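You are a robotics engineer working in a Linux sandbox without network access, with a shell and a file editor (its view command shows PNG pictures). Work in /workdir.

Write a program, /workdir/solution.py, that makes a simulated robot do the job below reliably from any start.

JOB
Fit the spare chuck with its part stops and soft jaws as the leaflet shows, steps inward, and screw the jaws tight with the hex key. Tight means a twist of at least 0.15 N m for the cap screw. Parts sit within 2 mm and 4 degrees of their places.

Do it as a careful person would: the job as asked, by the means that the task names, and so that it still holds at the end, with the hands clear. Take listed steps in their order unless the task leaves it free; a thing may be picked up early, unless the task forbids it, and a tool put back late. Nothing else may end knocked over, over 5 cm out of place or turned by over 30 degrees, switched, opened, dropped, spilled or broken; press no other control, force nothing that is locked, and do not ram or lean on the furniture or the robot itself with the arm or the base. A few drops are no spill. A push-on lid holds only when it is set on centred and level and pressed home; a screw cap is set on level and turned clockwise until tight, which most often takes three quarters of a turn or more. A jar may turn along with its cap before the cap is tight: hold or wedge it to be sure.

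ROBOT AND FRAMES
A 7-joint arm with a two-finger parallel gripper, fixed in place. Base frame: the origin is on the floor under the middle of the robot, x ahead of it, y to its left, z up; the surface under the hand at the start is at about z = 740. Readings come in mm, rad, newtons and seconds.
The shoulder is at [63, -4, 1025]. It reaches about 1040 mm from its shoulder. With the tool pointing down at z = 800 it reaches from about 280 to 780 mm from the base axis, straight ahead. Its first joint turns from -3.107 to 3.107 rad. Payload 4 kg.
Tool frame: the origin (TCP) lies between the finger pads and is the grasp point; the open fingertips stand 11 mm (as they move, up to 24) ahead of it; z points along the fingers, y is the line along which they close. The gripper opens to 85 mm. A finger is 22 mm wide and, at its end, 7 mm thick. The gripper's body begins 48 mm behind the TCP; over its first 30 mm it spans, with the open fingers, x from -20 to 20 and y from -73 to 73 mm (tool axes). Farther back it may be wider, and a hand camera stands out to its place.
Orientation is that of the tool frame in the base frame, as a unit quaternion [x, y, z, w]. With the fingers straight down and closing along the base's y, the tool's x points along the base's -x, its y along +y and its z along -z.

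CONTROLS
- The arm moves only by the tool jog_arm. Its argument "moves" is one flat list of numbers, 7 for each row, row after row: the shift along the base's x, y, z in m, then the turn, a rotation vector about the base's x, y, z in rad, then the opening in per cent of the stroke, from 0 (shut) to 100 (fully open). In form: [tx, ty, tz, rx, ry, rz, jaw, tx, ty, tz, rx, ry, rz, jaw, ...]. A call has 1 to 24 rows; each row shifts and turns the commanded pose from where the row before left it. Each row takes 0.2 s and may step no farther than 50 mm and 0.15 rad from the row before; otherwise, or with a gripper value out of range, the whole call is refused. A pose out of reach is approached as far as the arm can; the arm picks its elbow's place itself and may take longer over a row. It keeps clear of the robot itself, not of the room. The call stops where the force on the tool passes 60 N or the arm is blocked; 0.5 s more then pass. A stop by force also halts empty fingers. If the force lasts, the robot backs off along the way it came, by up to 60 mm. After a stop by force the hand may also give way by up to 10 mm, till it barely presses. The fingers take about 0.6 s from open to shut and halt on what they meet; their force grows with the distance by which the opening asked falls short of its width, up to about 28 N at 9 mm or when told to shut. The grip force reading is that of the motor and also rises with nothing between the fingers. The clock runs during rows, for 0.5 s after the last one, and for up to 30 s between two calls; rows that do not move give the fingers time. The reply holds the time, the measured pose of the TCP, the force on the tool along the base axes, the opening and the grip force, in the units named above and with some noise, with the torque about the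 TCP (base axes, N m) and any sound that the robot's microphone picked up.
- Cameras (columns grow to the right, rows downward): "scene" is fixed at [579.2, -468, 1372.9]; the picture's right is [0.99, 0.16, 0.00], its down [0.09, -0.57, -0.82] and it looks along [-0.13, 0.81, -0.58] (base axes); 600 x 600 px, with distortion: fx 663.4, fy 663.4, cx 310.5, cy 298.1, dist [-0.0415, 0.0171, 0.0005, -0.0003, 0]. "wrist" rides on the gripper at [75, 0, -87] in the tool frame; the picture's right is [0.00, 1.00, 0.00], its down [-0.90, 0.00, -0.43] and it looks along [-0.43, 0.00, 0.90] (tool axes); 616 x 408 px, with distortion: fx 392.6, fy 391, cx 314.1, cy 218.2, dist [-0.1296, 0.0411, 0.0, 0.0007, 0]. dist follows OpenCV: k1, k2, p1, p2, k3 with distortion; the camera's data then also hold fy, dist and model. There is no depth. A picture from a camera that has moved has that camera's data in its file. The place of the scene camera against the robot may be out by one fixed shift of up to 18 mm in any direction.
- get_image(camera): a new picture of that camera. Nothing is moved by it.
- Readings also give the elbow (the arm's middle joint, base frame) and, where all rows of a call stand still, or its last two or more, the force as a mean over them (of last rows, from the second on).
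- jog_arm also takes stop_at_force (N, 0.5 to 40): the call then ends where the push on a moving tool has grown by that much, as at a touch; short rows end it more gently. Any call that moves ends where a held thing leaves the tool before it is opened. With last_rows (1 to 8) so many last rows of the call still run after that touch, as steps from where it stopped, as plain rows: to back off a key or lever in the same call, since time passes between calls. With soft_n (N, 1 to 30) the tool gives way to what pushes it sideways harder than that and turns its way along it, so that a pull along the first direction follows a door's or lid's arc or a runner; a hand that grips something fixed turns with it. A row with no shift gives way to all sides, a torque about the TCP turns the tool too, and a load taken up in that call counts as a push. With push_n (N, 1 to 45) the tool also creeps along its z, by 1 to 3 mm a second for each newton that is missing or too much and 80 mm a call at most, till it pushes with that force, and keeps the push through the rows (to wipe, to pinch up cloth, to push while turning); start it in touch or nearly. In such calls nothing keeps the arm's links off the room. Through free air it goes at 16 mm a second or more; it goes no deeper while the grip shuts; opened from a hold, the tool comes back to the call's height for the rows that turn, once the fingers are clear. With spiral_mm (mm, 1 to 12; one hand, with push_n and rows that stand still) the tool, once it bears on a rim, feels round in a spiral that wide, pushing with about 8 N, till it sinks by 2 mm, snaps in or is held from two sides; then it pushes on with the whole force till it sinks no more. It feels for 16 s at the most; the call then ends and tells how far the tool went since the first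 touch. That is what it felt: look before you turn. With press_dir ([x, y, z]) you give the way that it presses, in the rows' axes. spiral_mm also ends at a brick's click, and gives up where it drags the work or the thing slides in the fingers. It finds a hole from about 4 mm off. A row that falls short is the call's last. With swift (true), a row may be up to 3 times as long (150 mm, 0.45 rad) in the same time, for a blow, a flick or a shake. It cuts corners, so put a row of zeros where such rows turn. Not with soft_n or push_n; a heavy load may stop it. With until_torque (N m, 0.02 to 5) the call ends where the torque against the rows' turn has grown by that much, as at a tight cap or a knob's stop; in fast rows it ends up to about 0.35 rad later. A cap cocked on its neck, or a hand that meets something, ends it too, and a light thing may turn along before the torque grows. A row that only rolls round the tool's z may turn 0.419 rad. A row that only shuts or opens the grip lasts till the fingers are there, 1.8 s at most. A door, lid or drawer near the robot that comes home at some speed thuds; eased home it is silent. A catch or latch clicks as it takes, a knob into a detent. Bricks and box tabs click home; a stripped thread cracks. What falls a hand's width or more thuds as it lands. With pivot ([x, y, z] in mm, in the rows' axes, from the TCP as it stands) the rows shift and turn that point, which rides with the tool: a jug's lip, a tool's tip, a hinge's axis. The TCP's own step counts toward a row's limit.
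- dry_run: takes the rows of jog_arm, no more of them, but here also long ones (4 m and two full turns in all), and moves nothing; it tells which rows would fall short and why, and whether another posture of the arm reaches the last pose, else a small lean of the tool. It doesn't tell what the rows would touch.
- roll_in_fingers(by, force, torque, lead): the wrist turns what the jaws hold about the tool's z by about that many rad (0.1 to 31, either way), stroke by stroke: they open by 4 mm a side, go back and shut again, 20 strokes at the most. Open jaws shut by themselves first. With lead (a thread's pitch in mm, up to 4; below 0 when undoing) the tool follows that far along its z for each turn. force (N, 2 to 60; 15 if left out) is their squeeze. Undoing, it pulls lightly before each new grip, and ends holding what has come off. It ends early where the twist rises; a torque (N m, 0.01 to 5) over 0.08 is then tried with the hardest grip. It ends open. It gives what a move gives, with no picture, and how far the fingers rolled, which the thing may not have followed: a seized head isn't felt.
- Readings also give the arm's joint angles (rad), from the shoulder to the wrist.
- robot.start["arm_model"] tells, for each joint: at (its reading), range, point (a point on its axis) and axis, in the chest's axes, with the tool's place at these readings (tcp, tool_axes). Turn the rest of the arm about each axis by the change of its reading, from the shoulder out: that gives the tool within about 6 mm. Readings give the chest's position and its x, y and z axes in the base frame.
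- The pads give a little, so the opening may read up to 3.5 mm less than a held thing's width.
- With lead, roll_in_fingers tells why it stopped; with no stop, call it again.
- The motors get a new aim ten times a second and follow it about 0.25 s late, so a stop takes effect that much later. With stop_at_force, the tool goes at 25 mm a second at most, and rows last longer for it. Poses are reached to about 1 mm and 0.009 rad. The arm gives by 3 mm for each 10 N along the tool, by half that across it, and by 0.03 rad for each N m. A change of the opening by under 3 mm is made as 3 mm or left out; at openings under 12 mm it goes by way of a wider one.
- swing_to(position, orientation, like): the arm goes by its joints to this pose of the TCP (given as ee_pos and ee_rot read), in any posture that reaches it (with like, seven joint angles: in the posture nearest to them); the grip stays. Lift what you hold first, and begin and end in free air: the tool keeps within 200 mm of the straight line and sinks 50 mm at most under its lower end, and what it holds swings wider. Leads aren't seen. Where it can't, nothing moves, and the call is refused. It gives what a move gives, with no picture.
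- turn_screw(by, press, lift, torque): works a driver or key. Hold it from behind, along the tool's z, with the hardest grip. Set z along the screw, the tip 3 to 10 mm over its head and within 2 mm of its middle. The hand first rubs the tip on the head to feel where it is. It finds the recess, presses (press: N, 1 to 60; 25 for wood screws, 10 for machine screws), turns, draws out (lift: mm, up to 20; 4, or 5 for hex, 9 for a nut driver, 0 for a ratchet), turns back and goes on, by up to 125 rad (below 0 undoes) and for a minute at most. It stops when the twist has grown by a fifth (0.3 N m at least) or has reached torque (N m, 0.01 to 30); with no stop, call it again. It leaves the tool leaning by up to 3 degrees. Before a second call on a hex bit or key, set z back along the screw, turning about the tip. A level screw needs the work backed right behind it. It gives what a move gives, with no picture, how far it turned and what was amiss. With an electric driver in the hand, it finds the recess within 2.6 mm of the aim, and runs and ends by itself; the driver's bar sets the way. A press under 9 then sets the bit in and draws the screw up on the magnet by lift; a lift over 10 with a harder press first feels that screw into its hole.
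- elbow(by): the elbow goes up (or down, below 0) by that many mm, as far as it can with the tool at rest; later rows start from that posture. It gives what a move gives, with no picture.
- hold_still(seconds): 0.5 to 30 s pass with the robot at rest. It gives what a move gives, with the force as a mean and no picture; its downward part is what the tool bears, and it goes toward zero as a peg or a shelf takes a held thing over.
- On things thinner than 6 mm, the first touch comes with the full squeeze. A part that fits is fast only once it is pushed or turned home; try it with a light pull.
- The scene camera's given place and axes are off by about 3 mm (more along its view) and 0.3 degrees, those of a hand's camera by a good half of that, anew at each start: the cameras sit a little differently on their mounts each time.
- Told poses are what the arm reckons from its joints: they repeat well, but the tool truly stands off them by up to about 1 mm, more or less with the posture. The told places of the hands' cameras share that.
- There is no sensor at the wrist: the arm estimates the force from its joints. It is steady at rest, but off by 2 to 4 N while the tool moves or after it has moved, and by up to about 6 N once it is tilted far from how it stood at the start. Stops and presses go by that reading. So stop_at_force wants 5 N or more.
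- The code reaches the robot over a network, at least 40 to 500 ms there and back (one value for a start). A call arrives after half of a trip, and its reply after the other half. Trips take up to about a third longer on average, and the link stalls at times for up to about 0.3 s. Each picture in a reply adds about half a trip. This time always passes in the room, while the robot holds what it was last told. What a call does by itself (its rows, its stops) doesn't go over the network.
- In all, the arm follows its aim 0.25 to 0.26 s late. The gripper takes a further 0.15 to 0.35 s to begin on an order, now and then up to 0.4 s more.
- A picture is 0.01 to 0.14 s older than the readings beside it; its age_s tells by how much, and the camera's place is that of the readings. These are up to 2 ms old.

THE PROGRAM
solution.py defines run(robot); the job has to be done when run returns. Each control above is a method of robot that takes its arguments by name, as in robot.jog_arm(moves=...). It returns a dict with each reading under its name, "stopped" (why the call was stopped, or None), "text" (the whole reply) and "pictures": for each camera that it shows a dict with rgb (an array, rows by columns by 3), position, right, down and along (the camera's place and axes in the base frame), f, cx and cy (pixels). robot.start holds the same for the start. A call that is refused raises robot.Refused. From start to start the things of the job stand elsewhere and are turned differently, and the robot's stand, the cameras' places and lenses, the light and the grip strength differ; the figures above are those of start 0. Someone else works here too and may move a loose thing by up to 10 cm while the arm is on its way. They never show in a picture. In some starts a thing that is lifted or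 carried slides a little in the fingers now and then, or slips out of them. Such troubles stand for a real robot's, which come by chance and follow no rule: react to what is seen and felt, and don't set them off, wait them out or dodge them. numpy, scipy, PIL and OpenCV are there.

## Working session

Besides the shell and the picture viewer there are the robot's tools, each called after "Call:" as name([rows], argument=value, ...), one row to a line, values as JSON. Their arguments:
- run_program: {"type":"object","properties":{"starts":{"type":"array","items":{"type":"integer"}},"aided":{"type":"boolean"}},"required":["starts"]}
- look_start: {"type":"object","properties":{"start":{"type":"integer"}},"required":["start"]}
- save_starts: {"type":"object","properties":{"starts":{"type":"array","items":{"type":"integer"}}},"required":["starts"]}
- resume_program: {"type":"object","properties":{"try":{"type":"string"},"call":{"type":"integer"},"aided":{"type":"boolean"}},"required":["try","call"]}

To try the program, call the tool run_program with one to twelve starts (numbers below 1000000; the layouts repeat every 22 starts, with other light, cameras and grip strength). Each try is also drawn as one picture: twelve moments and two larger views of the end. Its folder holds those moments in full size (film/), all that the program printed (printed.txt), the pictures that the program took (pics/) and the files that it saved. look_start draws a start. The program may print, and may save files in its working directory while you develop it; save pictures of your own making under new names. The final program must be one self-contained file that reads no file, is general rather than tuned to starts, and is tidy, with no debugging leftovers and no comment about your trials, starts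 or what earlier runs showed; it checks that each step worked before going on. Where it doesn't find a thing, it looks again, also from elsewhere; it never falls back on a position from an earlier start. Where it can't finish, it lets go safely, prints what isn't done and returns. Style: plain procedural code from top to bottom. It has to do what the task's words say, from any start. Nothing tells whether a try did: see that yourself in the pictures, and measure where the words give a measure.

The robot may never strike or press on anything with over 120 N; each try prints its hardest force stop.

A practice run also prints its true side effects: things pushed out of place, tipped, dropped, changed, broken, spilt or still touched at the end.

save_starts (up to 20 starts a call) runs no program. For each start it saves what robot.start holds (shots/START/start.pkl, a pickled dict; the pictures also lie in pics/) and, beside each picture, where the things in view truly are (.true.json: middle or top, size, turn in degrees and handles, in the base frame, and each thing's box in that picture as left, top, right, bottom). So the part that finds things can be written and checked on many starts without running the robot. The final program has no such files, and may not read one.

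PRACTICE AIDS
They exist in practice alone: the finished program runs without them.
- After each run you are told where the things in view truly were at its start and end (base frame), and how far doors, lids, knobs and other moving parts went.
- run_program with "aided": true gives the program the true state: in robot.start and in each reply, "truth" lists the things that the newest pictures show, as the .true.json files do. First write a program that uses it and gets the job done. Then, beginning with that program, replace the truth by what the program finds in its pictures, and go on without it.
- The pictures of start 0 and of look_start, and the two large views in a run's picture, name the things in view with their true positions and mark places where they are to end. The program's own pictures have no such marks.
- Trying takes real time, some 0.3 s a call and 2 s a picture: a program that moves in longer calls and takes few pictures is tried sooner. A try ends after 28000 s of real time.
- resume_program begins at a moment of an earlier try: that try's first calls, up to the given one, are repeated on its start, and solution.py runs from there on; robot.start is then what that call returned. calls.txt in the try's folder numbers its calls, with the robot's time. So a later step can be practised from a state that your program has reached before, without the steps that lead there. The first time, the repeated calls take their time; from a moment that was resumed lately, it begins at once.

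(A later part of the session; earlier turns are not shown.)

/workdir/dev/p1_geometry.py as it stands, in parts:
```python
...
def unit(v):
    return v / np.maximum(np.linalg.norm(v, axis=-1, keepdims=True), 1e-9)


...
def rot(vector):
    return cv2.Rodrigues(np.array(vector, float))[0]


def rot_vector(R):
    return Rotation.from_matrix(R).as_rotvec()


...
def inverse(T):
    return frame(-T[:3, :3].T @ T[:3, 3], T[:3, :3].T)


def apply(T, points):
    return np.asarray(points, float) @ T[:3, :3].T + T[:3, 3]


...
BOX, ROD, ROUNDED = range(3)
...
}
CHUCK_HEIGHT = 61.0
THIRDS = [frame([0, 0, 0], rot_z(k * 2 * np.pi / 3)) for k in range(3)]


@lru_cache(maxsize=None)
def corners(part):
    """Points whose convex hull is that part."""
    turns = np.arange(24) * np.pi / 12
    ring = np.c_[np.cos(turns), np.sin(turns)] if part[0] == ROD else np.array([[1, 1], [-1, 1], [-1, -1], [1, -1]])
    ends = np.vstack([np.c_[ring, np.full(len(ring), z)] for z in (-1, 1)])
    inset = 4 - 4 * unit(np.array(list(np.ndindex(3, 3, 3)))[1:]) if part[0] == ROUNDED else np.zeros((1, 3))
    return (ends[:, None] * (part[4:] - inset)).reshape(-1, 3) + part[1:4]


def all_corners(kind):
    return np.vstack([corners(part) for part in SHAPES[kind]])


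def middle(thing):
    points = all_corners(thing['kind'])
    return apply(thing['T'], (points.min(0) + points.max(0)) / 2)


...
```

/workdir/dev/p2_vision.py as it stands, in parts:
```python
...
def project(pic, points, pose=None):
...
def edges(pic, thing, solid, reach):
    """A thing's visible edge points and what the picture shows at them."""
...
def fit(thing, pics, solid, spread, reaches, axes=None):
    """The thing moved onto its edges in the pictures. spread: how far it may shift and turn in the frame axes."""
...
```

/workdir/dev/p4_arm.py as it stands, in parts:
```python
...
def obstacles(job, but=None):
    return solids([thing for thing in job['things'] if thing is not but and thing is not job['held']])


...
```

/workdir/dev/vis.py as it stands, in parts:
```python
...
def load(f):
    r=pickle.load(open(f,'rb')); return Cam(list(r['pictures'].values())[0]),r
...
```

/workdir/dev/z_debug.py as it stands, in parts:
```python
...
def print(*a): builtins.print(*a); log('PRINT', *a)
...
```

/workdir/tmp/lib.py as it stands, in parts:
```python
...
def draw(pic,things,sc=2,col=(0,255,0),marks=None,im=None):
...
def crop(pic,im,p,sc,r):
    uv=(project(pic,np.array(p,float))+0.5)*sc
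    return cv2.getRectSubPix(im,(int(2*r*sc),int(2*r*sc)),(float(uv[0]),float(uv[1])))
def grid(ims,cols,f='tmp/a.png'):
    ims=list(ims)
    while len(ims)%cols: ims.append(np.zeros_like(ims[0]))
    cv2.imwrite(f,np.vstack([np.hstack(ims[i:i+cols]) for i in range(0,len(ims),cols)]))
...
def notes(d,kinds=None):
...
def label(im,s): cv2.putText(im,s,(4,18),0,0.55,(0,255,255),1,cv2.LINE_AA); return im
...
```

```bash
cd /workdir; grep -v -E "^#.*(swing_to|picture)" runs/017_start13/log.txt | grep -n -A28 "MOVE jaw" | cut -c1-240 | sed -n 1,75p
```

```text
90:MOVE jaw   r770 cost 1.8 w26 hc0 | take c1.2 lean 30 open 40 span 712 | put c0.6 lean 30 open 40 span 661 -> chuck
91-MILESTONE 129
92-#130 t239.6 jog_arm {'moves': '1 rows'} -> [618.8, 149.3, 908.7] w39.6 F[-1.0, 0.1, 0.1] T[0.11, -0.2, -0.04] q[0.26, 0.75, 0.0, 1.2, 0.01, 1.19, -0.27] 
93-  seen [ 0.03  0.27 -0.  ] 1.0 jaw mid [602.78 546.98 755.07] yaw 107.9 tilt 0.0 score 0.99 TRUE [603.0, 547.0, 755.0] yaw 108.0 tilt 0 z [740.0, 770.0]
94-#134 t248.4 jog_arm {'moves': '3 rows'} -> [610.8, 521.1, 810.0] w39.6 F[-1.1, -0.6, 0.0] T[0.17, -0.21, -0.07] q[0.55, 1.26, -0.02, 0.55, -0.52, 1.24, 1.48] 
95-#135 t250.9 jog_arm {'moves': '8 rows', 'stop_at_force': 7.0} -> [606.0, 536.2, 781.3] w39.6 F[-0.7, -0.7, 0.8] T[0.18, -0.23, 0.03] q[0.57, 1.31, -0.02, 0.53, -0.52, 1.2, 1.48] 
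96-#136 t252.0 jog_arm {'moves': '2 rows'} -> [606.4, 536.1, 782.1] w39.6 F[-1.1, -0.5, -0.1] T[0.22, -0.21, -0.03] q[0.57, 1.31, -0.02, 0.54, -0.52, 1.2, 1.47] 
97-#137 t253.1 jog_arm {'moves': '2 rows'} -> [605.7, 537.1, 780.4] w39.6 F[-0.8, -1.1, -0.3] T[0.2, -0.2, 0.07] q[0.58, 1.32, -0.02, 0.52, -0.52, 1.21, 1.47] 
98-#138 t254.8 jog_arm {'moves': '5 rows', 'stop_at_force': 7.0} -> [603.8, 542.6, 771.4] w39.6 F[-0.7, -0.9, -0.1] T[0.29, -0.24, 0.09] q[0.58, 1.33, -0.02, 0.51, -0.52, 1.2, 1.47] 
99-#139 t256.4 jog_arm {'moves': '1 rows'} -> [603.9, 542.5, 771.7] w26.0 F[-0.9, -1.0, 0.1] T[0.29, -0.26, 0.09] q[0.58, 1.33, -0.02, 0.51, -0.52, 1.2, 1.47] 
100-#140 t258.4 jog_arm {'moves': '7 rows'} -> [603.9, 542.5, 816.4] w26.0 F[-1.9, -1.3, -2.8] T[0.42, -0.26, -0.36] q[0.58, 1.28, -0.02, 0.48, -0.51, 1.26, 1.43] 
101-  grip [ 0.01 -0.06  0.4 ] [-0.   -0.82  0.  ] tip [-0.03 -0.07 -0.29] [0.7  0.59] [0.73 0.6 ]
102-    jaw mid [634.17 194.63 866.28] yaw 119.8 tilt 0.2 score 0.95 TRUE [634.0, 195.0, 866.0] yaw 120.0 tilt 0 z [851.0, 881.0]
103-  anchor chuck [-0.06  0.1  -0.01] 0.82 0.22
104-#144 t264.2 jog_arm {'moves': '3 rows'} -> [636.0, 191.0, 855.9] w26.0 F[-1.3, -0.2, -1.3] T[0.02, -0.31, -0.04] q[0.08, 1.04, -0.02, 0.9, -0.45, 1.45, 2.11] 
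105-#145 t265.9 jog_arm {'moves': '5 rows', 'stop_at_force': 7.0} -> [636.8, 191.1, 845.9] w26.0 F[-1.4, 0.0, -0.7] T[0.02, -0.27, -0.06] q[0.07, 1.06, -0.03, 0.9, -0.45, 1.44, 2.12] 
106-#146 t267.0 jog_arm {'moves': '2 rows'} -> [635.5, 190.7, 846.7] w26.0 F[-1.2, -0.7, -1.5] T[0.23, -0.18, -0.24] q[0.07, 1.04, -0.03, 0.92, -0.46, 1.42, 2.13] 
107-#147 t268.1 jog_arm {'moves': '2 rows'} -> [636.4, 191.1, 845.3] w26.0 F[-1.9, -0.8, -1.2] T[0.1, -0.38, -0.24] q[0.08, 1.05, -0.02, 0.91, -0.45, 1.43, 2.12] 
108-#148 t270.0 jog_arm {'moves': '5 rows', 'stop_at_force': 8.0} -> [636.3, 191.2, 839.0] w26.0 F[-1.9, -0.6, 2.5] T[-0.02, -0.34, -0.06] q[0.07, 1.06, -0.03, 0.92, -0.45, 1.42, 2.13] 
109-  sunk [0.11 0.13 0.61]
110-#149 t271.1 jog_arm {'moves': '1 rows'} -> [636.4, 191.0, 836.3] w40.4 F[-1.9, -0.1, -0.3] T[0.01, -0.27, -0.12] q[0.07, 1.06, -0.03, 0.92, -0.45, 1.42, 2.13] 
111-#150 t273.0 jog_arm {'moves': '6 rows'} -> [641.0, 183.0, 854.9] w40.4 F[-0.6, -0.2, -2.3] T[0.19, 0.0, -0.21] q[0.07, 1.05, 0.0, 0.88, -0.47, 1.47, 2.13] 
112-#151 t274.5 jog_arm {'moves': '4 rows'} -> [653.7, 160.1, 896.6] w40.4 F[-1.6, 1.7, -2.1] T[-0.03, -0.2, -0.23] q[0.04, 1.05, 0.0, 0.75, -0.46, 1.61, 2.1] 
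113-  placed [-0.34  0.33 -0.48] [1. 1.] jaw mid [633.66 195.19 821.59] yaw 120.0 tilt 0.1 score 0.95 TRUE [634.0, 196.0, 822.0] yaw 120.0 tilt 0 z [807.0, 837.0]
114:MOVE jaw   r849 cost 2.6 w26 hc0.5 | take c0.9 lean 45 open 40 span 681 | put c1.2 lean 45 open 40 span 449 -> chuck
115-MILESTONE 153
116-  seen [ 0.21  0.24 -0.  ] 1.0 jaw mid [727.25 524.93 755.07] yaw 75.3 tilt 0.0 score 0.77 TRUE [727.0, 525.0, 755.0] yaw 75.0 tilt 0 z [740.0, 770.0]
117-#159 t285.0 jog_arm {'moves': '3 rows'} -> [716.0, 483.5, 803.9] w40.4 F[-3.2, -1.4, 0.5] T[0.2, -0.46, -0.35] q[0.41, 1.18, -0.04, 0.93, -0.94, 0.72, 1.54] 
118-#160 t287.3 jog_arm {'moves': '8 rows', 'stop_at_force': 7.0} -> [722.3, 505.9, 780.9] w40.4 F[-3.4, -1.6, -0.4] T[0.2, -0.55, -0.3] q[0.44, 1.26, -0.01, 0.82, -0.92, 0.72, 1.48] 
119-#161 t288.5 jog_arm {'moves': '2 rows'} -> [722.3, 505.9, 780.8] w40.4 F[-3.4, -1.7, -0.4] T[0.2, -0.55, -0.3] q[0.44, 1.26, -0.02, 0.82, -0.92, 0.72, 1.48] 
120-#162 t290.2 jog_arm {'moves': '5 rows', 'stop_at_force': 7.0} -> [724.0, 513.5, 772.6] w40.4 F[-3.1, -1.5, 0.1] T[0.21, -0.54, -0.36] q[0.45, 1.29, -0.02, 0.79, -0.92, 0.72, 1.48] 
121-#163 t291.5 jog_arm {'moves': '1 rows'} -> [724.1, 513.5, 772.8] w26.0 F[-3.0, -1.6, 0.2] T[0.23, -0.52, -0.37] q[0.45, 1.29, -0.02, 0.79, -0.92, 0.72, 1.48] 
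122-#164 t293.7 jog_arm {'moves': '7 rows'} -> [723.8, 513.6, 817.1] w26.0 F[-1.6, -1.2, -1.8] T[0.29, -0.34, -0.33] q[0.47, 1.22, 0.04, 0.8, -0.92, 0.78, 1.43] 
123-  grip [-0.31  0.4   0.25] [-0.  -0.7  0. ] tip [-0.31 -0.4  -0.4 ] [0.42 0.62] [0.51 0.61]
124-    jaw mid [712.99 149.61 866.77] yaw 0.1 tilt 0.1 score 0.88 TRUE [713.0, 150.0, 867.0] yaw 0.0 tilt 0 z [852.0, 882.0]
125-  anchor chuck [0. 0. 0.] 0.0 0.0
126-#168 t301.3 jog_arm {'moves': '3 rows'} -> [700.7, 149.3, 857.3] w26.0 F[-1.4, -1.6, 0.2] T[0.39, -0.1, 0.16] q[0.1, 0.76, -0.35, 1.84, -1.08, -0.48, 0.95] 
127-#169 t303.0 jog_arm {'moves': '5 rows', 'stop_at_force': 7.0} -> [700.7, 150.1, 846.2] w26.0 F[-1.0, -2.7, 0.5] T[0.49, -0.03, 0.31] q[0.11, 0.78, -0.35, 1.84, -1.05, -0.51, 0.91] 
128-#170 t304.2 jog_arm {'moves': '2 rows'} -> [700.5, 150.0, 847.5] w26.0 F[-1.4, -2.4, 0.2] T[0.47, -0.08, 0.2] q[0.1, 0.78, -0.35, 1.84, -1.04, -0.5, 0.92] 
129-#171 t305.2 jog_arm {'moves': '2 rows'} -> [701.0, 148.9, 846.9] w26.0 F[-1.4, -2.1, 0.1] T[0.4, -0.02, 0.14] q[0.1, 0.78, -0.35, 1.84, -1.04, -0.5, 0.91] 
130-#172 t306.9 jog_arm {'moves': '5 rows', 'stop_at_force': 8.0} -> [700.7, 149.9, 839.7] w26.0 F[0.7, -1.9, 3.8] T[0.29, -0.16, 0.32] q[0.07, 0.81, -0.4, 1.86, -0.99, -0.54, 0.88] 
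131-  sunk [0.12 0.35 0.1 ]
132-#173 t308.2 jog_arm {'moves': '1 rows'} -> [700.1, 149.8, 838.5] w40.8 F[-2.2, -2.8, 1.4] T[0.37, -0.24, 0.16] q[0.07, 0.81, -0.4, 1.85, -1.01, -0.53, 0.89] 
133-#174 t309.9 jog_arm {'moves': '5 rows'} -> [685.9, 149.8, 852.0] w40.8 F[-1.3, -3.1, 0.5] T[0.57, -0.15, 0.02] q[0.08, 0.76, -0.4, 1.89, -1.03, -0.53, 0.89] 
134-#175 t311.4 jog_arm {'moves': '4 rows'} -> [650.7, 149.5, 888.8] w40.8 F[-2.3, -2.3, -0.2] T[0.56, -0.32, 0.06] q[0.1, 0.63, -0.39, 1.98, -1.12, -0.52, 0.92] 
135-  placed [ 0.25 -0.22 -1.22] [0.79 1.  ] jaw mid [712.96 149.36 820.84] yaw -0.3 tilt 0.9 score 0.88 TRUE [713.0, 150.0, 822.0] yaw 0.0 tilt 0 z [807.0, 837.0]
136:MOVE jaw   r803 cost 3.7 w56 hc2.0 | take c1.3 lean 15 open 70 span 722 | put c0.4 lean 15 open 70 span 659 -> chuck
137-MILESTONE 177
138-#178 t314.6 jog_arm {'moves': '1 rows'} -> [650.8, 149.5, 888.6] w70.8 F[-2.2, -2.3, -0.2] T[0.56, -0.31, 0.06] q[0.1, 0.63, -0.39, 1.98, -1.12, -0.52, 0.92] 
139-  seen [-0.17  0.24 -0.  ] 1.0 jaw mid [788.62 337.49 755.07] yaw 123.3 tilt 0.0 score 0.99 TRUE [789.0, 338.0, 755.0] yaw 124.0 tilt 0 z [740.0, 770.0]
140-#182 t323.2 jog_arm {'moves': '3 rows'} -> [775.3, 329.5, 812.1] w70.8 F[-1.9, -1.1, 0.0] T[0.13, -0.3, 0.0] q[0.42, 1.25, 0.0, 0.47, -0.04, 1.17, 0.18] 
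141-#183 t325.5 jog_arm {'moves': '8 rows', 'stop_at_force': 7.0} -> [782.8, 333.8, 780.0] w70.8 F[-1.7, -1.6, 0.4] T[0.23, -0.36, -0.05] q[0.42, 1.31, 0.0, 0.43, -0.05, 1.14, 0.18] 
142-#184 t326.6 jog_arm {'moves': '2 rows'} -> [783.2, 333.3, 780.5] w70.8 F[-1.7, -1.8, 0.0] T[0.36, -0.32, -0.04] q[0.41, 1.31, -0.0, 0.43, -0.05, 1.14, 0.18] 
143-#185 t327.7 jog_arm {'moves': '2 rows'} -> [783.0, 333.4, 778.7] w70.8 F[-1.6, -1.8, -0.1] T[0.35, -0.34, 0.0] q[0.41, 1.31, -0.0, 0.43, -0.05, 1.14, 0.18] 
144-#186 t329.6 jog_arm {'moves': '5 rows', 'stop_at_force': 7.0} -> [785.3, 335.9, 769.0] w70.8 F[-2.0, -2.1, -0.3] T[0.35, -0.4, -0.09] q[0.42, 1.35, 0.0, 0.39, -0.05, 1.15, 0.18] 
145-#187 t331.4 jog_arm {'moves': '1 rows'} -> [785.1, 335.7, 768.9] w56.0 F[-1.8, -2.1, -0.1] T[0.34, -0.38, -0.07] q[0.42, 1.35, 0.0, 0.39, -0.05, 1.15, 0.18] 
146-#188 t333.5 jog_arm {'moves': '7 rows'} -> [784.6, 335.6, 813.4] w56.0 F[-1.0, -0.5, -1.3] T[0.22, -0.14, -0.11] q[0.42, 1.31, 0.0, 0.33, -0.04, 1.24, 0.18] 
147-  grip [-0.78  0.    0.92] [-0.   -1.48 -0.  ] tip [ 0.84 -0.49 -1.1 ] [0.64 0.59] [0.7 0.6]
148-    jaw mid [634.55 104.06 866.67] yaw -120.2 tilt 0.1 score 0.92 TRUE [634.0, 104.0, 867.0] yaw -120.0 tilt 0 z [852.0, 882.0]
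149-  anchor chuck [ 0.13 -0.06  0.2 ] 0.76 0.66
150-#195 t347.7 jog_arm {'moves': '3 rows'} -> [637.2, 102.7, 853.5] w56.0 F[-0.3, 0.9, -1.3] T[-0.16, -0.06, 0.08] q[0.07, 0.99, -0.05, 0.91, -0.11, 1.45, 2.53] 
151-#196 t349.4 jog_arm {'moves': '5 rows', 'stop_at_force': 7.0} -> [636.6, 102.5, 843.6] w56.0 F[-0.5, 1.0, -1.1] T[-0.15, -0.12, 0.16] q[0.07, 1.0, -0.06, 0.92, -0.1, 1.43, 2.54] 
152-#197 t350.5 jog_arm {'moves': '2 rows'} -> [638.0, 102.0, 843.9] w56.0 F[-0.7, 0.8, -1.9] T[-0.1, -0.15, -0.01] q[0.07, 1.01, -0.05, 0.9, -0.11, 1.44, 2.53] 
153-#198 t351.6 jog_arm {'moves': '2 rows'} -> [636.7, 102.6, 844.0] w56.0 F[-0.2, 0.2, -1.9] T[0.08, -0.07, -0.04] q[0.07, 1.0, -0.06, 0.93, -0.11, 1.42, 2.54] 
154-#199 t353.4 jog_arm {'moves': '5 rows', 'stop_at_force': 8.0} -> [637.7, 102.0, 839.3] w56.0 F[-0.8, 0.1, -0.8] T[0.03, -0.03, 0.06] q[0.07, 1.01, -0.06, 0.92, -0.1, 1.43, 2.54] {'stopped': "stopped in row 5: the force on the tool chang
155-  sunk [ 0.39 -0.38  3.1 ]
156-#200 t360.3 jog_arm {'moves': '2 rows', 'push_n': 10, 'spiral_mm': 4, 'press_dir': [0, 0, -1]} -> [636.4, 101.7, 839.5] w56.0 F[0.0, 0.9, -0.9] T[0.0, -0.12, -0.04] q[0.06, 1.0, -0.08, 0.95, -0.1, 1.39, 2.54] {'stopped': 'stopped in row
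157-  spiral [-0.91 -0.68  3.3 ]
158-#201 t361.8 jog_arm {'moves': '4 rows'} -> [636.2, 101.4, 849.8] w56.0 F[-1.2, 0.5, -2.4] T[-0.05, -0.11, -0.21] q[0.06, 0.98, -0.08, 0.94, -0.1, 1.41, 2.53] 
159-#202 t363.1 jog_arm {'moves': '3 rows'} -> [637.6, 102.7, 881.5] w56.0 F[-1.0, 0.6, -1.1] T[-0.06, -0.13, -0.14] q[0.07, 0.97, -0.08, 0.86, -0.09, 1.52, 2.52] 
160-  grip [-0.9  -0.04  3.35] [-0.   -1.02  0.  ] tip [ 0.25 -0.2  -3.47] [0.01 0.59] [0.64 0.6 ]
161-    jaw mid [634.23 104.67 867.16] yaw -119.8 tilt 0.2 score 0.92 TRUE [634.0, 105.0, 864.0] yaw -120.0 tilt 1 z [849.0, 879.0]
162-  anchor chuck [-0.07 -0.01  0.22] 0.79 0.65
163-#205 t365.9 jog_arm {'moves': '3 rows'} -> [637.2, 102.4, 853.5] w56.0 F[0.1, 0.4, -1.1] T[-0.06, -0.11, -0.02] q[0.06, 1.0, -0.08, 0.9, -0.09, 1.46, 2.52] 
164-#206 t367.6 jog_arm {'moves': '5 rows', 'stop_at_force': 7.0} -> [637.3, 101.9, 843.5] w56.0 F[0.4, 0.2, -0.8] T[-0.03, -0.02, 0.17] q[0.06, 1.01, -0.08, 0.92, -0.08, 1.44, 2.53] 
```

```bash
cd /workdir; cat > tmp/t18.py <<'E'
exec(open('/workdir/tmp/lib.py').read())
rows=[]
for d in sys.argv[1:]:
    prev=None; pe=None
    with open(d+'/record.pkl','rb') as f:
        while True:
            try: n,k,r=pickle.load(f)
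            except EOFError: break
            if isinstance(r,str) or 'ee_pos' not in r or n=='get_image': continue
            p=np.array(r['ee_pos']); R=Rotation.from_quat(r['ee_rot']).as_matrix()
            if n=='jog_arm' and not r['stopped'] and 'push_n' not in k:
                m=np.reshape(k['moves'],(-1,7)); s=m[:,:3].sum(0)*1000
                e=p-prev-s; er=rot_vector(R@(rot(m[:,3:6].sum(0))@pR).T)
                rows.append((len(m),np.linalg.norm(s),'stop_at_force' in k,e,pe,er,pn)); pe=e
            elif n=='swing_to': pe=p-k['position']; rows.append((0,0,False,pe,None,rot_vector(R@Rotation.from_quat(k['orientation']).as_matrix().T),''))
            elif n=='hold_still': rows.append((-1,0,False,p-prev,None,rot_vector(R@pR.T),'')); pe=None
            else: pe=None
            prev=p; pR=R; pn=n
def st(name,sel):
    s=[r for r in rows if sel(r)]
    if not s: return
    e=np.array([r[3] for r in s]); c=[(r[3],r[4]) for r in s if r[4] is not None]
    cc=np.sum([a@b for a,b in c])/np.sum([b@b for a,b in c]) if c else 0
    print(name,len(s),'mean',e.mean(0),'sd',e.std(0),'reg on prev',round(cc,2),'rot sd mrad',1000*np.std([r[5] for r in s],0))
st('hold',lambda r:r[0]==-1)
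st('swing',lambda r:r[0]==0)
st('still',lambda r:r[0]==1)
st('tiny',lambda r:r[0]==2 and r[1]<3)
st('plain',lambda r:r[0]>=2 and r[1]>=3 and not r[2])
st('feel',lambda r:r[2])
E
OMP_NUM_THREADS=1 python tmp/t18.py runs/017_start5 runs/017_start13 runs/017_start0; for r in 012 013; do echo == $r; cut -c1-420 runs/${r}_start22/log.txt | tail -14; done
```

```text
hold 176 mean [ 0.04  0.03 -0.01] sd [0.18 0.26 0.32] reg on prev 0 rot sd mrad [1.19 1.1  1.  ]
swing 221 mean [-0.16  0.19 -0.13] sd [1.69 3.95 2.2 ] reg on prev 0 rot sd mrad [ 2.48  2.49 98.81]
still 54 mean [-0.06  0.01 -0.18] sd [0.25 0.24 0.72] reg on prev 0.0 rot sd mrad [2.14 2.52 1.62]
tiny 79 mean [0.01 0.   0.08] sd [0.34 0.44 0.42] reg on prev -0.4 rot sd mrad [3.03 3.22 3.74]
plain 112 mean [-0.06 -0.05 -0.19] sd [0.42 0.35 0.89] reg on prev -0.04 rot sd mrad [2.39 1.99 2.24]
feel 82 mean [0.02 0.03 0.3 ] sd [0.47 0.41 1.01] reg on prev -0.39 rot sd mrad [3.27 3.15 3.39]
== 012
stopped: the bit has left its recess
   TRUE {'name': 'cap screw', 'centre': [586.0, 240.0, 826.0], 'size': [13.0, 13.0, 43.0], 'yaw': 114.0, 'tilt': 0, 'foot_top_z': [804.0, 847.0]}
move [612.4 240.7 924.6] err [0.8 0.5 0. ] [ 0.0016 -0.0012 -0.0019] F [0.1, 1.7, -2.1] w 15.6 q [0.045, 0.649, -0.141, 1.559, -0.696, 0.78, -1.576] t 231.0
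   TRUE {'name': 'cap screw', 'centre': [586.0, 240.0, 826.0], 'size': [13.0, 13.0, 43.0], 'yaw': 114.0, 'tilt': 0, 'foot_top_z': [804.0, 847.0]}
   TRUE {'name': 'soft jaw', 'centre': [586.0, 239.0, 822.0], 'size': [56.0, 26.0, 30.0], 'yaw': -75.0, 'tilt': 0, 'foot_top_z': [807.0, 837.0]}
like [ 0.193  0.585 -0.     1.297  0.     1.259 -0.839]
swing [582. 102. 970.] err [-0.3 -0.8  0. ] [ 0.0051  0.0025 -0.0015] F [1.6, 1.2, -0.1] q [0.182, 0.586, -0.009, 1.293, 0.0, 1.264, -0.836] t 235.8 None
move [582. 102. 880.] err [0.4 0.6 0.3] [-0.0038  0.0013 -0.0015] F [0.7, 1.0, 1.6] w 15.6 q [0.194, 0.677, -0.002, 1.438, 0.005, 1.026, -0.845] t 237.0
STOPPED stopped in row 4: the force on the tool changed by as much as was asked; the commanded pose now lies on the row's line, as far along as the tool got
move [582. 102. 824.] err [ 0.4  1.1 51.4] [-0.007  -0.0019 -0.0034] F [1.3, 0.9, 2.4] w 15.6 q [0.195, 0.682, 0.0, 1.447, 0.007, 1.011, -0.848] t 238.7
back [582.4, 103.1, 875.4] [0.948, -0.319, 0.002, 0.003] F [1.3, 0.9, 2.4] T [-0.16, 0.22, 0.03] w 15.6 37.7 t 238.7 | stopped in row 4: the force on the tool changed by as much as was asked; the commanded pose now lies on the row's line, as far along as the tool got | {'stopped in row 4': "the force on the tool changed by as much as was asked; the commanded pose now lies on the row's line, as far along as the tool g
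   TRUE {'name': 'hex key', 'centre': [586.0, 100.0, 848.0], 'size': [70.0, 16.0, 95.0], 'yaw': -37.0, 'tilt': 33, 'foot_top_z': [789.0, 907.0]}
grip [582.4, 103.1, 875.3] [0.949, -0.315, 0.002, 0.003] F [2.1, 0.5, 1.5] T [-0.14, 0.26, 0.05] w 45.2 0.1 t 240.1 | None | {'heard': 'thud'}
move [582. 102. 890.] err [-0.5 -0.2 -0.3] [ 0.0019 -0.0006  0.    ] F [0.5, 1.0, -0.8] w 45.2 q [0.194, 0.661, 0.0, 1.433, 0.007, 1.044, -0.838] t 241.0
== 013
gripper_width: 15.6
grip_force: 38.1
joint angles: [-0.051, 1.047, -1.26, 1.115, 0.944, 1.566, 0.192]
elbow: [420.0, -28.2, 1241.0]
chest position: [-0.1, -0.1, 1024.7]
chest axes: [[1.0, 0.0, 0.0001], [0.0, 1.0, 0.0001], [-0.0001, -0.0001, 1.0]]
turned: 0.0
stopped: the bit has found no recess
   TRUE {'name': 'cap screw', 'centre': [586.0, 240.0, 826.0], 'size': [13.0, 13.0, 43.0], 'yaw': -3.0, 'tilt': 0, 'foot_top_z': [804.0, 847.0]}
   TRUE {'name': 'hex key', 'centre': [584.0, 235.0, 895.0], 'size': [70.0, 16.0, 95.0], 'yaw': 67.0, 'tilt': 3, 'foot_top_z': [845.0, 944.0]}
move [584.9 235.9 981.2] err [-0.3  0.2 -2.8] [0. 0. 0.] F [0.2, 1.2, -3.5] w 15.6 q [-0.024, 0.991, -1.262, 1.019, 0.901, 1.655, 0.239] t 271.0
   TRUE {'name': 'cap screw', 'centre': [586.0, 240.0, 826.0], 'size': [13.0, 13.0, 43.0], 'yaw': -3.0, 'tilt': 0, 'foot_top_z': [804.0, 847.0]}
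   TRUE {'name': 'hex key', 'centre': [584.0, 235.0, 941.0], 'size': [70.0, 16.0, 95.0], 'yaw': 67.0, 'tilt': 3, 'foot_top_z': [892.0, 991.0]}
   TRUE {'name': 'soft jaw', 'centre': [586.0, 238.0, 822.0], 'size': [56.0, 26.0, 30.0], 'yaw': -75.0, 'tilt': 0, 'foot_top_z': [807.0, 837.0]}
```

```bash
cd /workdir; cat > tmp/t18.py <<'E'
exec(open('/workdir/tmp/lib.py').read())
for d in sys.argv[1:]:
    prev=None; cmd=None; i=0
    with open(d+'/record.pkl','rb') as f:
        while True:
            try: n,k,r=pickle.load(f)
            except EOFError: break
            i+=1
            if isinstance(r,str) or 'ee_pos' not in r or n=='get_image': continue
            p=np.array(r['ee_pos']); R=Rotation.from_quat(r['ee_rot']).as_matrix()
            s=np.zeros(3)
            if n=='jog_arm':
                m=np.reshape(k['moves'],(-1,7)); s=m[:,:3].sum(0)*1000
                cmd=cmd+s if cmd is not None else p
            elif n=='swing_to': cmd=np.array(k['position'])
            if cmd is not None and 52<i<112: print(i-1,n,'feel' if 'stop_at_force' in k else '', 'step',s,'vs cumulative',p-cmd,'vs last measured',p-prev-s if n!='swing_to' else '', r['gripper_width'],(r['stopped'] or '')[:20])
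            prev=p
E
OMP_NUM_THREADS=1 python tmp/t18.py runs/017_start5
```

```text
52 hold_still  step [0. 0. 0.] vs cumulative [ 0.15 -0.37  0.1 ] vs last measured [0.  0.1 0.1] 85.3 
54 jog_arm  step [0. 0. 0.] vs cumulative [ 0.15 -0.37  0.1 ] vs last measured [0. 0. 0.] 30.2 
55 swing_to  step [0. 0. 0.] vs cumulative [-0.12  0.44 -0.39] vs last measured  30.2 
56 hold_still  step [0. 0. 0.] vs cumulative [ 0.38  0.14 -0.09] vs last measured [ 0.5 -0.3  0.3] 30.2 
58 jog_arm  step [ -0.4    0.03 -24.91] vs cumulative [ 0.18 -0.1  -0.37] vs last measured [-0.2  -0.23 -0.29] 30.2 
59 jog_arm feel step [  0.2    0.23 -32.71] vs cumulative [-0.73 -0.63 -0.36] vs last measured [-0.9  -0.53  0.01] 30.2 
60 jog_arm  step [ 0.9   0.53 -0.01] vs cumulative [-0.53 -0.46 -0.14] vs last measured [0.2  0.17 0.21] 30.2 
61 jog_arm  step [-0.2  -0.17 -0.21] vs cumulative [-0.14 -0.1  -0.33] vs last measured [ 0.4   0.37 -0.19] 30.2 
62 jog_arm feel step [ -0.4   -0.37 -11.81] vs cumulative [-0.74 -0.13 -0.71] vs last measured [-0.6  -0.03 -0.39] 30.2 
63 jog_arm  step [0. 0. 0.] vs cumulative [-0.74 -0.13 -0.61] vs last measured [0.  0.  0.1] 15.8 
64 jog_arm  step [ 0.  0. 45.] vs cumulative [-0.34 -0.23 -0.61] vs last measured [ 0.4 -0.1  0. ] 15.8 
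65 swing_to  step [0. 0. 0.] vs cumulative [0.37 0.33 0.53] vs last measured  15.8 
66 swing_to  step [0. 0. 0.] vs cumulative [-0.27 -0.02  0.01] vs last measured  15.8 
67 swing_to  step [0. 0. 0.] vs cumulative [-0.14 -0.51 -1.29] vs last measured  15.8 
68 hold_still  step [0. 0. 0.] vs cumulative [ 0.16 -0.11 -0.29] vs last measured [0.3 0.4 1. ] 15.8 
70 jog_arm  step [ -0.91  -0.15 -18.33] vs cumulative [-0.04 -0.26 -0.36] vs last measured [-0.19 -0.15 -0.07] 15.8 
71 jog_arm feel step [ 0.19  0.15 -9.93] vs cumulative [-0.03 -0.41 -0.23] vs last measured [ 0.01 -0.15  0.13] 15.8 
72 jog_arm  step [-0.01  0.15 -0.13] vs cumulative [-0.03 -0.45 -0.1 ] vs last measured [ 0.01 -0.05  0.13] 15.8 
73 jog_arm feel step [ -0.01   0.05 -18.63] vs cumulative [0.28 0.1  1.53] vs last measured [0.31 0.55 1.63] 15.8 
74 jog_arm  step [0. 0. 0.] vs cumulative [-0.22 -0.2  -0.27] vs last measured [-0.5 -0.3 -1.8] 30.2 
75 jog_arm  step [-0.06  0.07 20.  ] vs cumulative [-0.46 -0.27  0.83] vs last measured [-0.24 -0.07  1.1 ] 30.2 
76 jog_arm  step [ 0.09  0.23 48.9 ] vs cumulative [-0.46 -0.2   0.53] vs last measured [ 0.01  0.07 -0.3 ] 30.2 
77 hold_still  step [0. 0. 0.] vs cumulative [-0.36 -0.2   0.33] vs last measured [ 0.1  0.  -0.2] 30.2 
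79 swing_to  step [0. 0. 0.] vs cumulative [-0.65  0.15  0.21] vs last measured  30.2 
80 hold_still  step [0. 0. 0.] vs cumulative [-0.35 -0.05  0.01] vs last measured [ 0.3 -0.2 -0.2] 30.2 
82 jog_arm  step [ -0.05   0.69 -25.01] vs cumulative [ 0.4  -0.14  0.23] vs last measured [ 0.75 -0.09  0.21] 30.2 
83 jog_arm feel step [ -0.75   0.09 -33.21] vs cumulative [-0.14 -0.43  0.64] vs last measured [-0.55 -0.29  0.41] 30.2 
84 jog_arm  step [ 0.55  0.29 -0.41] vs cumulative [ 0.31 -0.13  0.26] vs last measured [ 0.45  0.31 -0.39] 30.2 
85 jog_arm  step [-0.45 -0.31  0.39] vs cumulative [-0.04 -0.42  0.87] vs last measured [-0.35 -0.29  0.61] 30.2 
86 jog_arm feel step [  0.35   0.29 -12.61] vs cumulative [0.21 0.09 0.69] vs last measured [ 0.25  0.51 -0.19] 30.2 
87 jog_arm  step [0. 0. 0.] vs cumulative [0.31 0.19 0.79] vs last measured [0.1 0.1 0.1] 15.5 
88 jog_arm  step [ 0.  0. 45.] vs cumulative [0.71 0.19 0.19] vs last measured [ 0.4  0.  -0.6] 15.5 
89 swing_to  step [0. 0. 0.] vs cumulative [ 0.27 -0.07 -0.  ] vs last measured  15.5 
90 swing_to  step [0. 0. 0.] vs cumulative [0.27 0.41 0.21] vs last measured  15.5 
91 swing_to  step [0. 0. 0.] vs cumulative [ 0.12 -0.43 -0.29] vs last measured  15.5 
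92 hold_still  step [0. 0. 0.] vs cumulative [ 0.12 -0.23 -0.09] vs last measured [0.  0.2 0.2] 15.5 
94 jog_arm  step [ -0.06   0.25 -18.35] vs cumulative [-0.03 -0.78 -0.04] vs last measured [-0.14 -0.55  0.05] 15.5 
95 jog_arm feel step [  0.14   0.55 -10.05] vs cumulative [-0.37 -0.53  0.11] vs last measured [-0.34  0.25  0.15] 15.5 
96 jog_arm  step [ 0.34 -0.25 -0.15] vs cumulative [-0.61 -0.08  0.56] vs last measured [-0.24  0.45  0.45] 15.5 
97 jog_arm  step [ 0.24 -0.45 -0.45] vs cumulative [-0.26 -0.73  0.71] vs last measured [ 0.36 -0.65  0.15] 15.5 
98 jog_arm feel step [ -0.36   0.65 -18.65] vs cumulative [ 0.1  -0.88  2.46] vs last measured [ 0.36 -0.15  1.75] 15.5 
99 jog_arm  step [0. 0. 0.] vs cumulative [ 0.1  -0.98  2.46] vs last measured [ 0.  -0.1  0. ] 30.2 
100 jog_arm  step [ 0.  0. 20.] vs cumulative [ 0.1  -0.08  0.96] vs last measured [ 0.   0.9 -1.5] 30.2 
101 jog_arm  step [ 0.  -0.9 51.5] vs cumulative [ 0.4  -0.38  0.76] vs last measured [ 0.3 -0.3 -0.2] 30.2 
102 hold_still  step [0. 0. 0.] vs cumulative [ 0.5  -0.28  0.66] vs last measured [ 0.1  0.1 -0.1] 30.2 
104 swing_to  step [0. 0. 0.] vs cumulative [0.43 0.54 0.41] vs last measured  30.2 
105 hold_still  step [0. 0. 0.] vs cumulative [0.63 0.44 0.21] vs last measured [ 0.2 -0.1 -0.2] 30.2 
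107 jog_arm  step [ -0.75  -0.68 -25.21] vs cumulative [ 0.18  0.13 -0.27] vs last measured [-0.45 -0.32 -0.49] 30.2 
108 jog_arm feel step [  0.45   0.32 -32.51] vs cumulative [-0.17 -0.29  0.14] vs last measured [-0.35 -0.42  0.41] 30.2 
109 jog_arm  step [ 0.35  0.42 -0.41] vs cumulative [-0.01 -0.31  0.16] vs last measured [ 0.15 -0.02  0.01] 30.2 
110 jog_arm feel step [ -0.15   0.02 -12.01] vs cumulative [ 0.34 -0.03  0.07] vs last measured [ 0.35  0.28 -0.09] 30.2 
```

```bash
cd /workdir; cat > tmp/t17.py <<'E'
exec(open('/workdir/tmp/lib.py').read())
ims=[]
for d in sys.argv[1:]:
    for what,pics,job,more in notes(d,['grip']):
        p=pics[0]; p['rgb']=(255*(p['rgb']/255)**0.45).astype(np.uint8); h=job['held']
        if h['kind']=='jaw': continue
        m=edges(p,h,obstacles(job),3)
        im=draw(p,[],4)
        for uv,q in zip(project(p,m['points']),m['uv']):
            cv2.circle(im,tuple(np.round(((uv+0.5)*4-0.5)*16).astype(int)),14,(0,255,0),-1,cv2.LINE_AA,4)
        ims.append(label(crop(p,im,apply(h['T'],[0,0,17]),4,55),d[-7:]+h['kind']))
grid(ims[:6],3)
E
OMP_NUM_THREADS=1 python tmp/t17.py runs/017_start5
```

```text
(no output)
```

View /workdir/tmp/a.png

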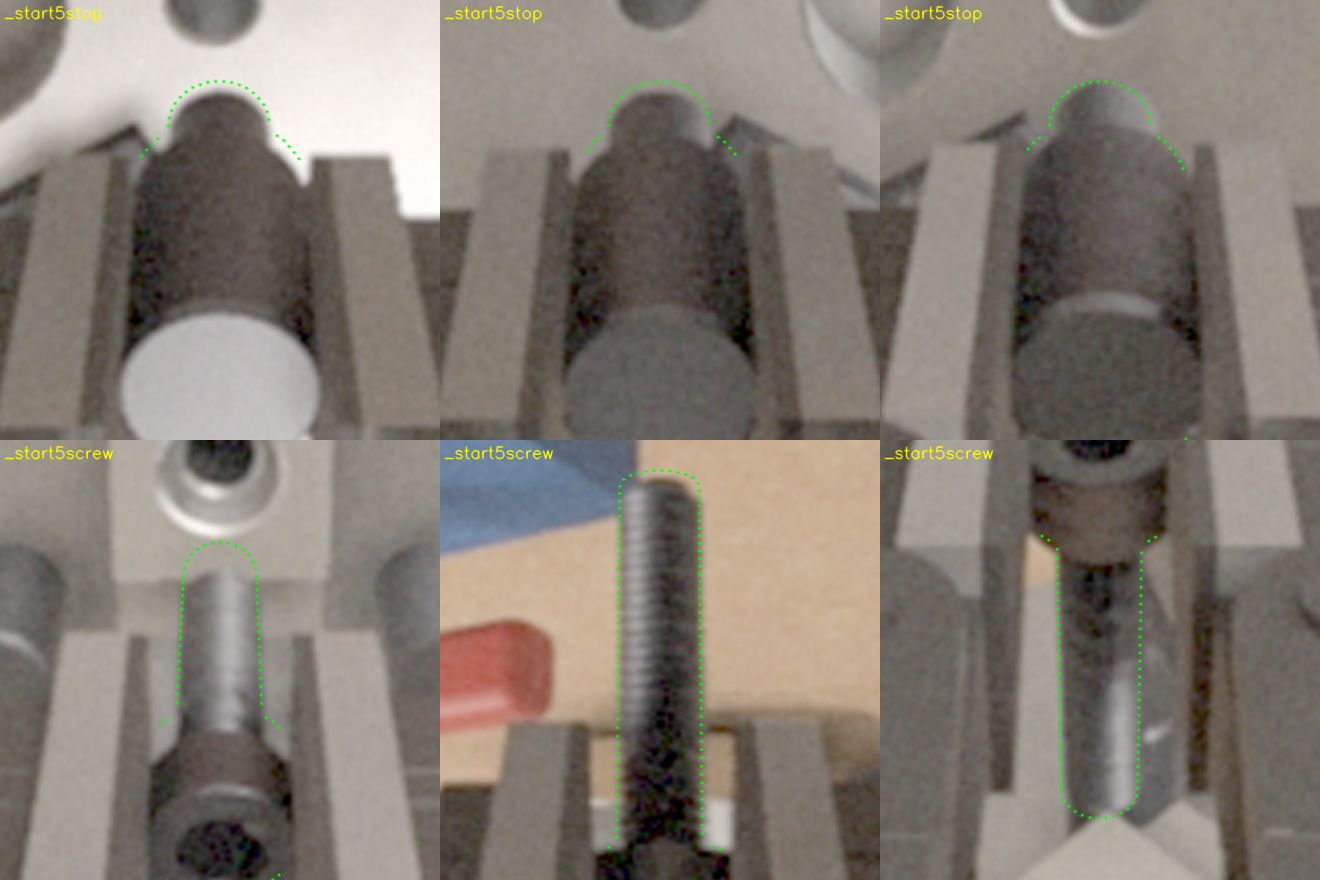

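```bash
cd /workdir; python - <<'E'
import re
s=open('dev/p1_geometry.py').read()
old=s[s.index("@lru_cache(maxsize=None)\ndef corners"):s.index("def all_corners")]
new='''@lru_cache(maxsize=None)
def corners(part):
    """Points whose convex hull is that part."""
    turns = np.arange(24) * np.pi / 12
    ring = np.c_[np.cos(turns), np.sin(turns)] if part[0] == ROD else np.array([[1, 1], [-1, 1], [-1, -1], [1, -1]])
    ends = np.vstack([np.c_[ring, np.full(len(ring), z)] for z in (-1, 1)])
    return (ends[:, None] * (part[4:] - INSETS[part[0]])).reshape(-1, 3) + part[1:4]


'''
s=s.replace(old,new)
s=s.replace("CHUCK_HEIGHT = 61.0\n","""# How the corners of each form are cut back: not at all, by a chamfer, by a round.
INSETS = {BOX: np.zeros((1, 3)), ROD: 0.8 * np.array([[1, 1, 0], [0, 0, 1]]),
          ROUNDED: 4 - 4 * unit(np.array(list(np.ndindex(3, 3, 3)))[1:])}
CHUCK_HEIGHT = 61.0
""")
open('dev/p1_geometry.py','w').write(s)
E
cat > tmp/t19.py <<'E'
exec(open('/workdir/tmp/lib.py').read())
data=[]
for d in sys.argv[1:]:
    for what,pics,job,more in notes(d,['grip','placed','take']):
        h=job['held'] if what=='grip' else more['part']
        if h['kind']!='jaw': data.append((what,pics,h,obstacles(job,h)))
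for c in (0,0.5,0.8,1.1,1.4):
    INSETS[ROD]=c*np.array([[1,1,0],[0,0,1]]); corners.cache_clear()
    print('chamfer',c)
    for kind in ('stop','screw'):
      for w in ('take','grip','placed'):
        res={}
        for what,pics,h,solid in data:
            if what!=w or h['kind']!=kind: continue
            s=fit(h,pics,solid,[1,1,0.3,0.005,0.005,0.03],(6,4,3)) 
            m=edges(pics[0],s,solid,3); g=m['rise']>0.05
            q=apply(inverse(s['T']),m['points'])
            zs={'stop':[(-1,1.6),(1.6,12),(12,15),(15,39),(39,42)],'screw':[(-1,1.6),(1.6,34),(34,36.6),(36.6,41.4),(41.4,44)]}[kind]
            for z in zs: res.setdefault(z,[]).extend(m['offset'][g&(q[:,2]>z[0])&(q[:,2]<=z[1])]*np.linalg.norm(middle(s)-pics[0]['pose'][:3,3])/392)
        print('  ',kind,w,' '.join(f"{z}: {np.median(v):+.2f}({len(v)})" for z,v in res.items() if len(v)))
E
OMP_NUM_THREADS=1 python tmp/t19.py runs/017_start5 runs/017_start0 runs/017_start13
```

```text
chamfer 0
   stop take (-1, 1.6): -0.36(55) (12, 15): -0.39(111) (15, 39): -0.19(158) (39, 42): -0.14(248)
   stop grip (-1, 1.6): -0.06(164) (12, 15): -0.37(84) (15, 39): -0.03(2) (39, 42): -0.15(184)
   stop placed (12, 15): -0.43(129) (15, 39): -0.24(161) (39, 42): -0.10(232)
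   screw take (-1, 1.6): -1.24(22) (1.6, 34): +0.08(85) (34, 36.6): -0.15(27) (36.6, 41.4): -0.11(18) (41.4, 44): -0.08(48)
   screw grip (-1, 1.6): -0.47(40) (1.6, 34): +0.04(165) (34, 36.6): -0.20(11) (41.4, 44): -0.18(40)
   screw placed (34, 36.6): +0.01(30) (36.6, 41.4): -0.03(20) (41.4, 44): -0.02(47)
chamfer 0.5
   stop take (-1, 1.6): -0.13(59) (12, 15): -0.27(106) (15, 39): -0.16(162) (39, 42): -0.10(240)
   stop grip (-1, 1.6): -0.05(167) (12, 15): -0.35(83) (39, 42): -0.21(189)
   stop placed (12, 15): -0.27(122) (15, 39): -0.22(167) (39, 42): -0.08(222)
   screw take (-1, 1.6): -0.87(21) (1.6, 34): +0.07(88) (34, 36.6): -0.02(25) (36.6, 41.4): -0.20(17) (41.4, 44): -0.03(48)
   screw grip (-1, 1.6): -0.22(38) (1.6, 34): +0.04(167) (34, 36.6): +0.13(10) (41.4, 44): -0.06(41)
   screw placed (34, 36.6): +0.28(28) (36.6, 41.4): -0.08(18) (41.4, 44): +0.03(47)
chamfer 0.8
   stop take (-1, 1.6): +0.01(59) (12, 15): -0.21(107) (15, 39): -0.14(165) (39, 42): -0.05(238)
   stop grip (-1, 1.6): -0.03(165) (12, 15): -0.33(84) (15, 39): +0.03(2) (39, 42): -0.11(175)
   stop placed (12, 15): -0.17(122) (15, 39): -0.21(165) (39, 42): -0.08(225)
   screw take (-1, 1.6): -0.58(20) (1.6, 34): +0.07(88) (34, 36.6): +0.11(24) (36.6, 41.4): -0.16(16) (41.4, 44): -0.02(47)
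   screw grip (-1, 1.6): -0.17(36) (1.6, 34): +0.04(169) (34, 36.6): +0.19(10) (41.4, 44): -0.04(42)
   screw placed (34, 36.6): +0.35(25) (36.6, 41.4): -0.13(18) (41.4, 44): +0.04(46)
chamfer 1.1
   stop take (-1, 1.6): +0.13(53) (12, 15): -0.14(104) (15, 39): -0.13(168) (39, 42): -0.02(234)
   stop grip (-1, 1.6): +0.02(162) (1.6, 12): -0.15(3) (12, 15): -0.27(79) (15, 39): +0.02(2) (39, 42): -0.01(172)
   stop placed (12, 15): -0.09(118) (15, 39): -0.20(169) (39, 42): -0.04(217)
   screw take (-1, 1.6): -0.35(18) (1.6, 34): +0.07(89) (34, 36.6): +0.25(24) (36.6, 41.4): -0.21(18) (41.4, 44): -0.02(53)
   screw grip (-1, 1.6): -0.10(33) (1.6, 34): +0.04(172) (34, 36.6): +0.20(12) (41.4, 44): -0.06(41)
   screw placed (1.6, 34): +0.25(1) (34, 36.6): +0.55(25) (36.6, 41.4): -0.13(19) (41.4, 44): +0.06(44)
chamfer 1.4
   stop take (-1, 1.6): +0.27(59) (12, 15): -0.08(100) (15, 39): -0.12(165) (39, 42): +0.02(234)
   stop grip (-1, 1.6): +0.13(166) (1.6, 12): -0.18(2) (12, 15): -0.10(79) (15, 39): +0.09(1) (39, 42): +0.05(165)
   stop placed (12, 15): -0.02(114) (15, 39): -0.19(167) (39, 42): -0.02(216)
   screw take (-1, 1.6): -0.07(18) (1.6, 34): +0.08(89) (34, 36.6): +0.25(21) (36.6, 41.4): -0.20(18) (41.4, 44): -0.02(48)
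   screw grip (-1, 1.6): -0.03(32) (1.6, 34): +0.04(173) (34, 36.6): +0.25(13) (41.4, 44): +0.00(42)
   screw placed (1.6, 34): +0.56(1) (34, 36.6): +0.74(24) (36.6, 41.4): -0.16(18) (41.4, 44): +0.08(46)
```

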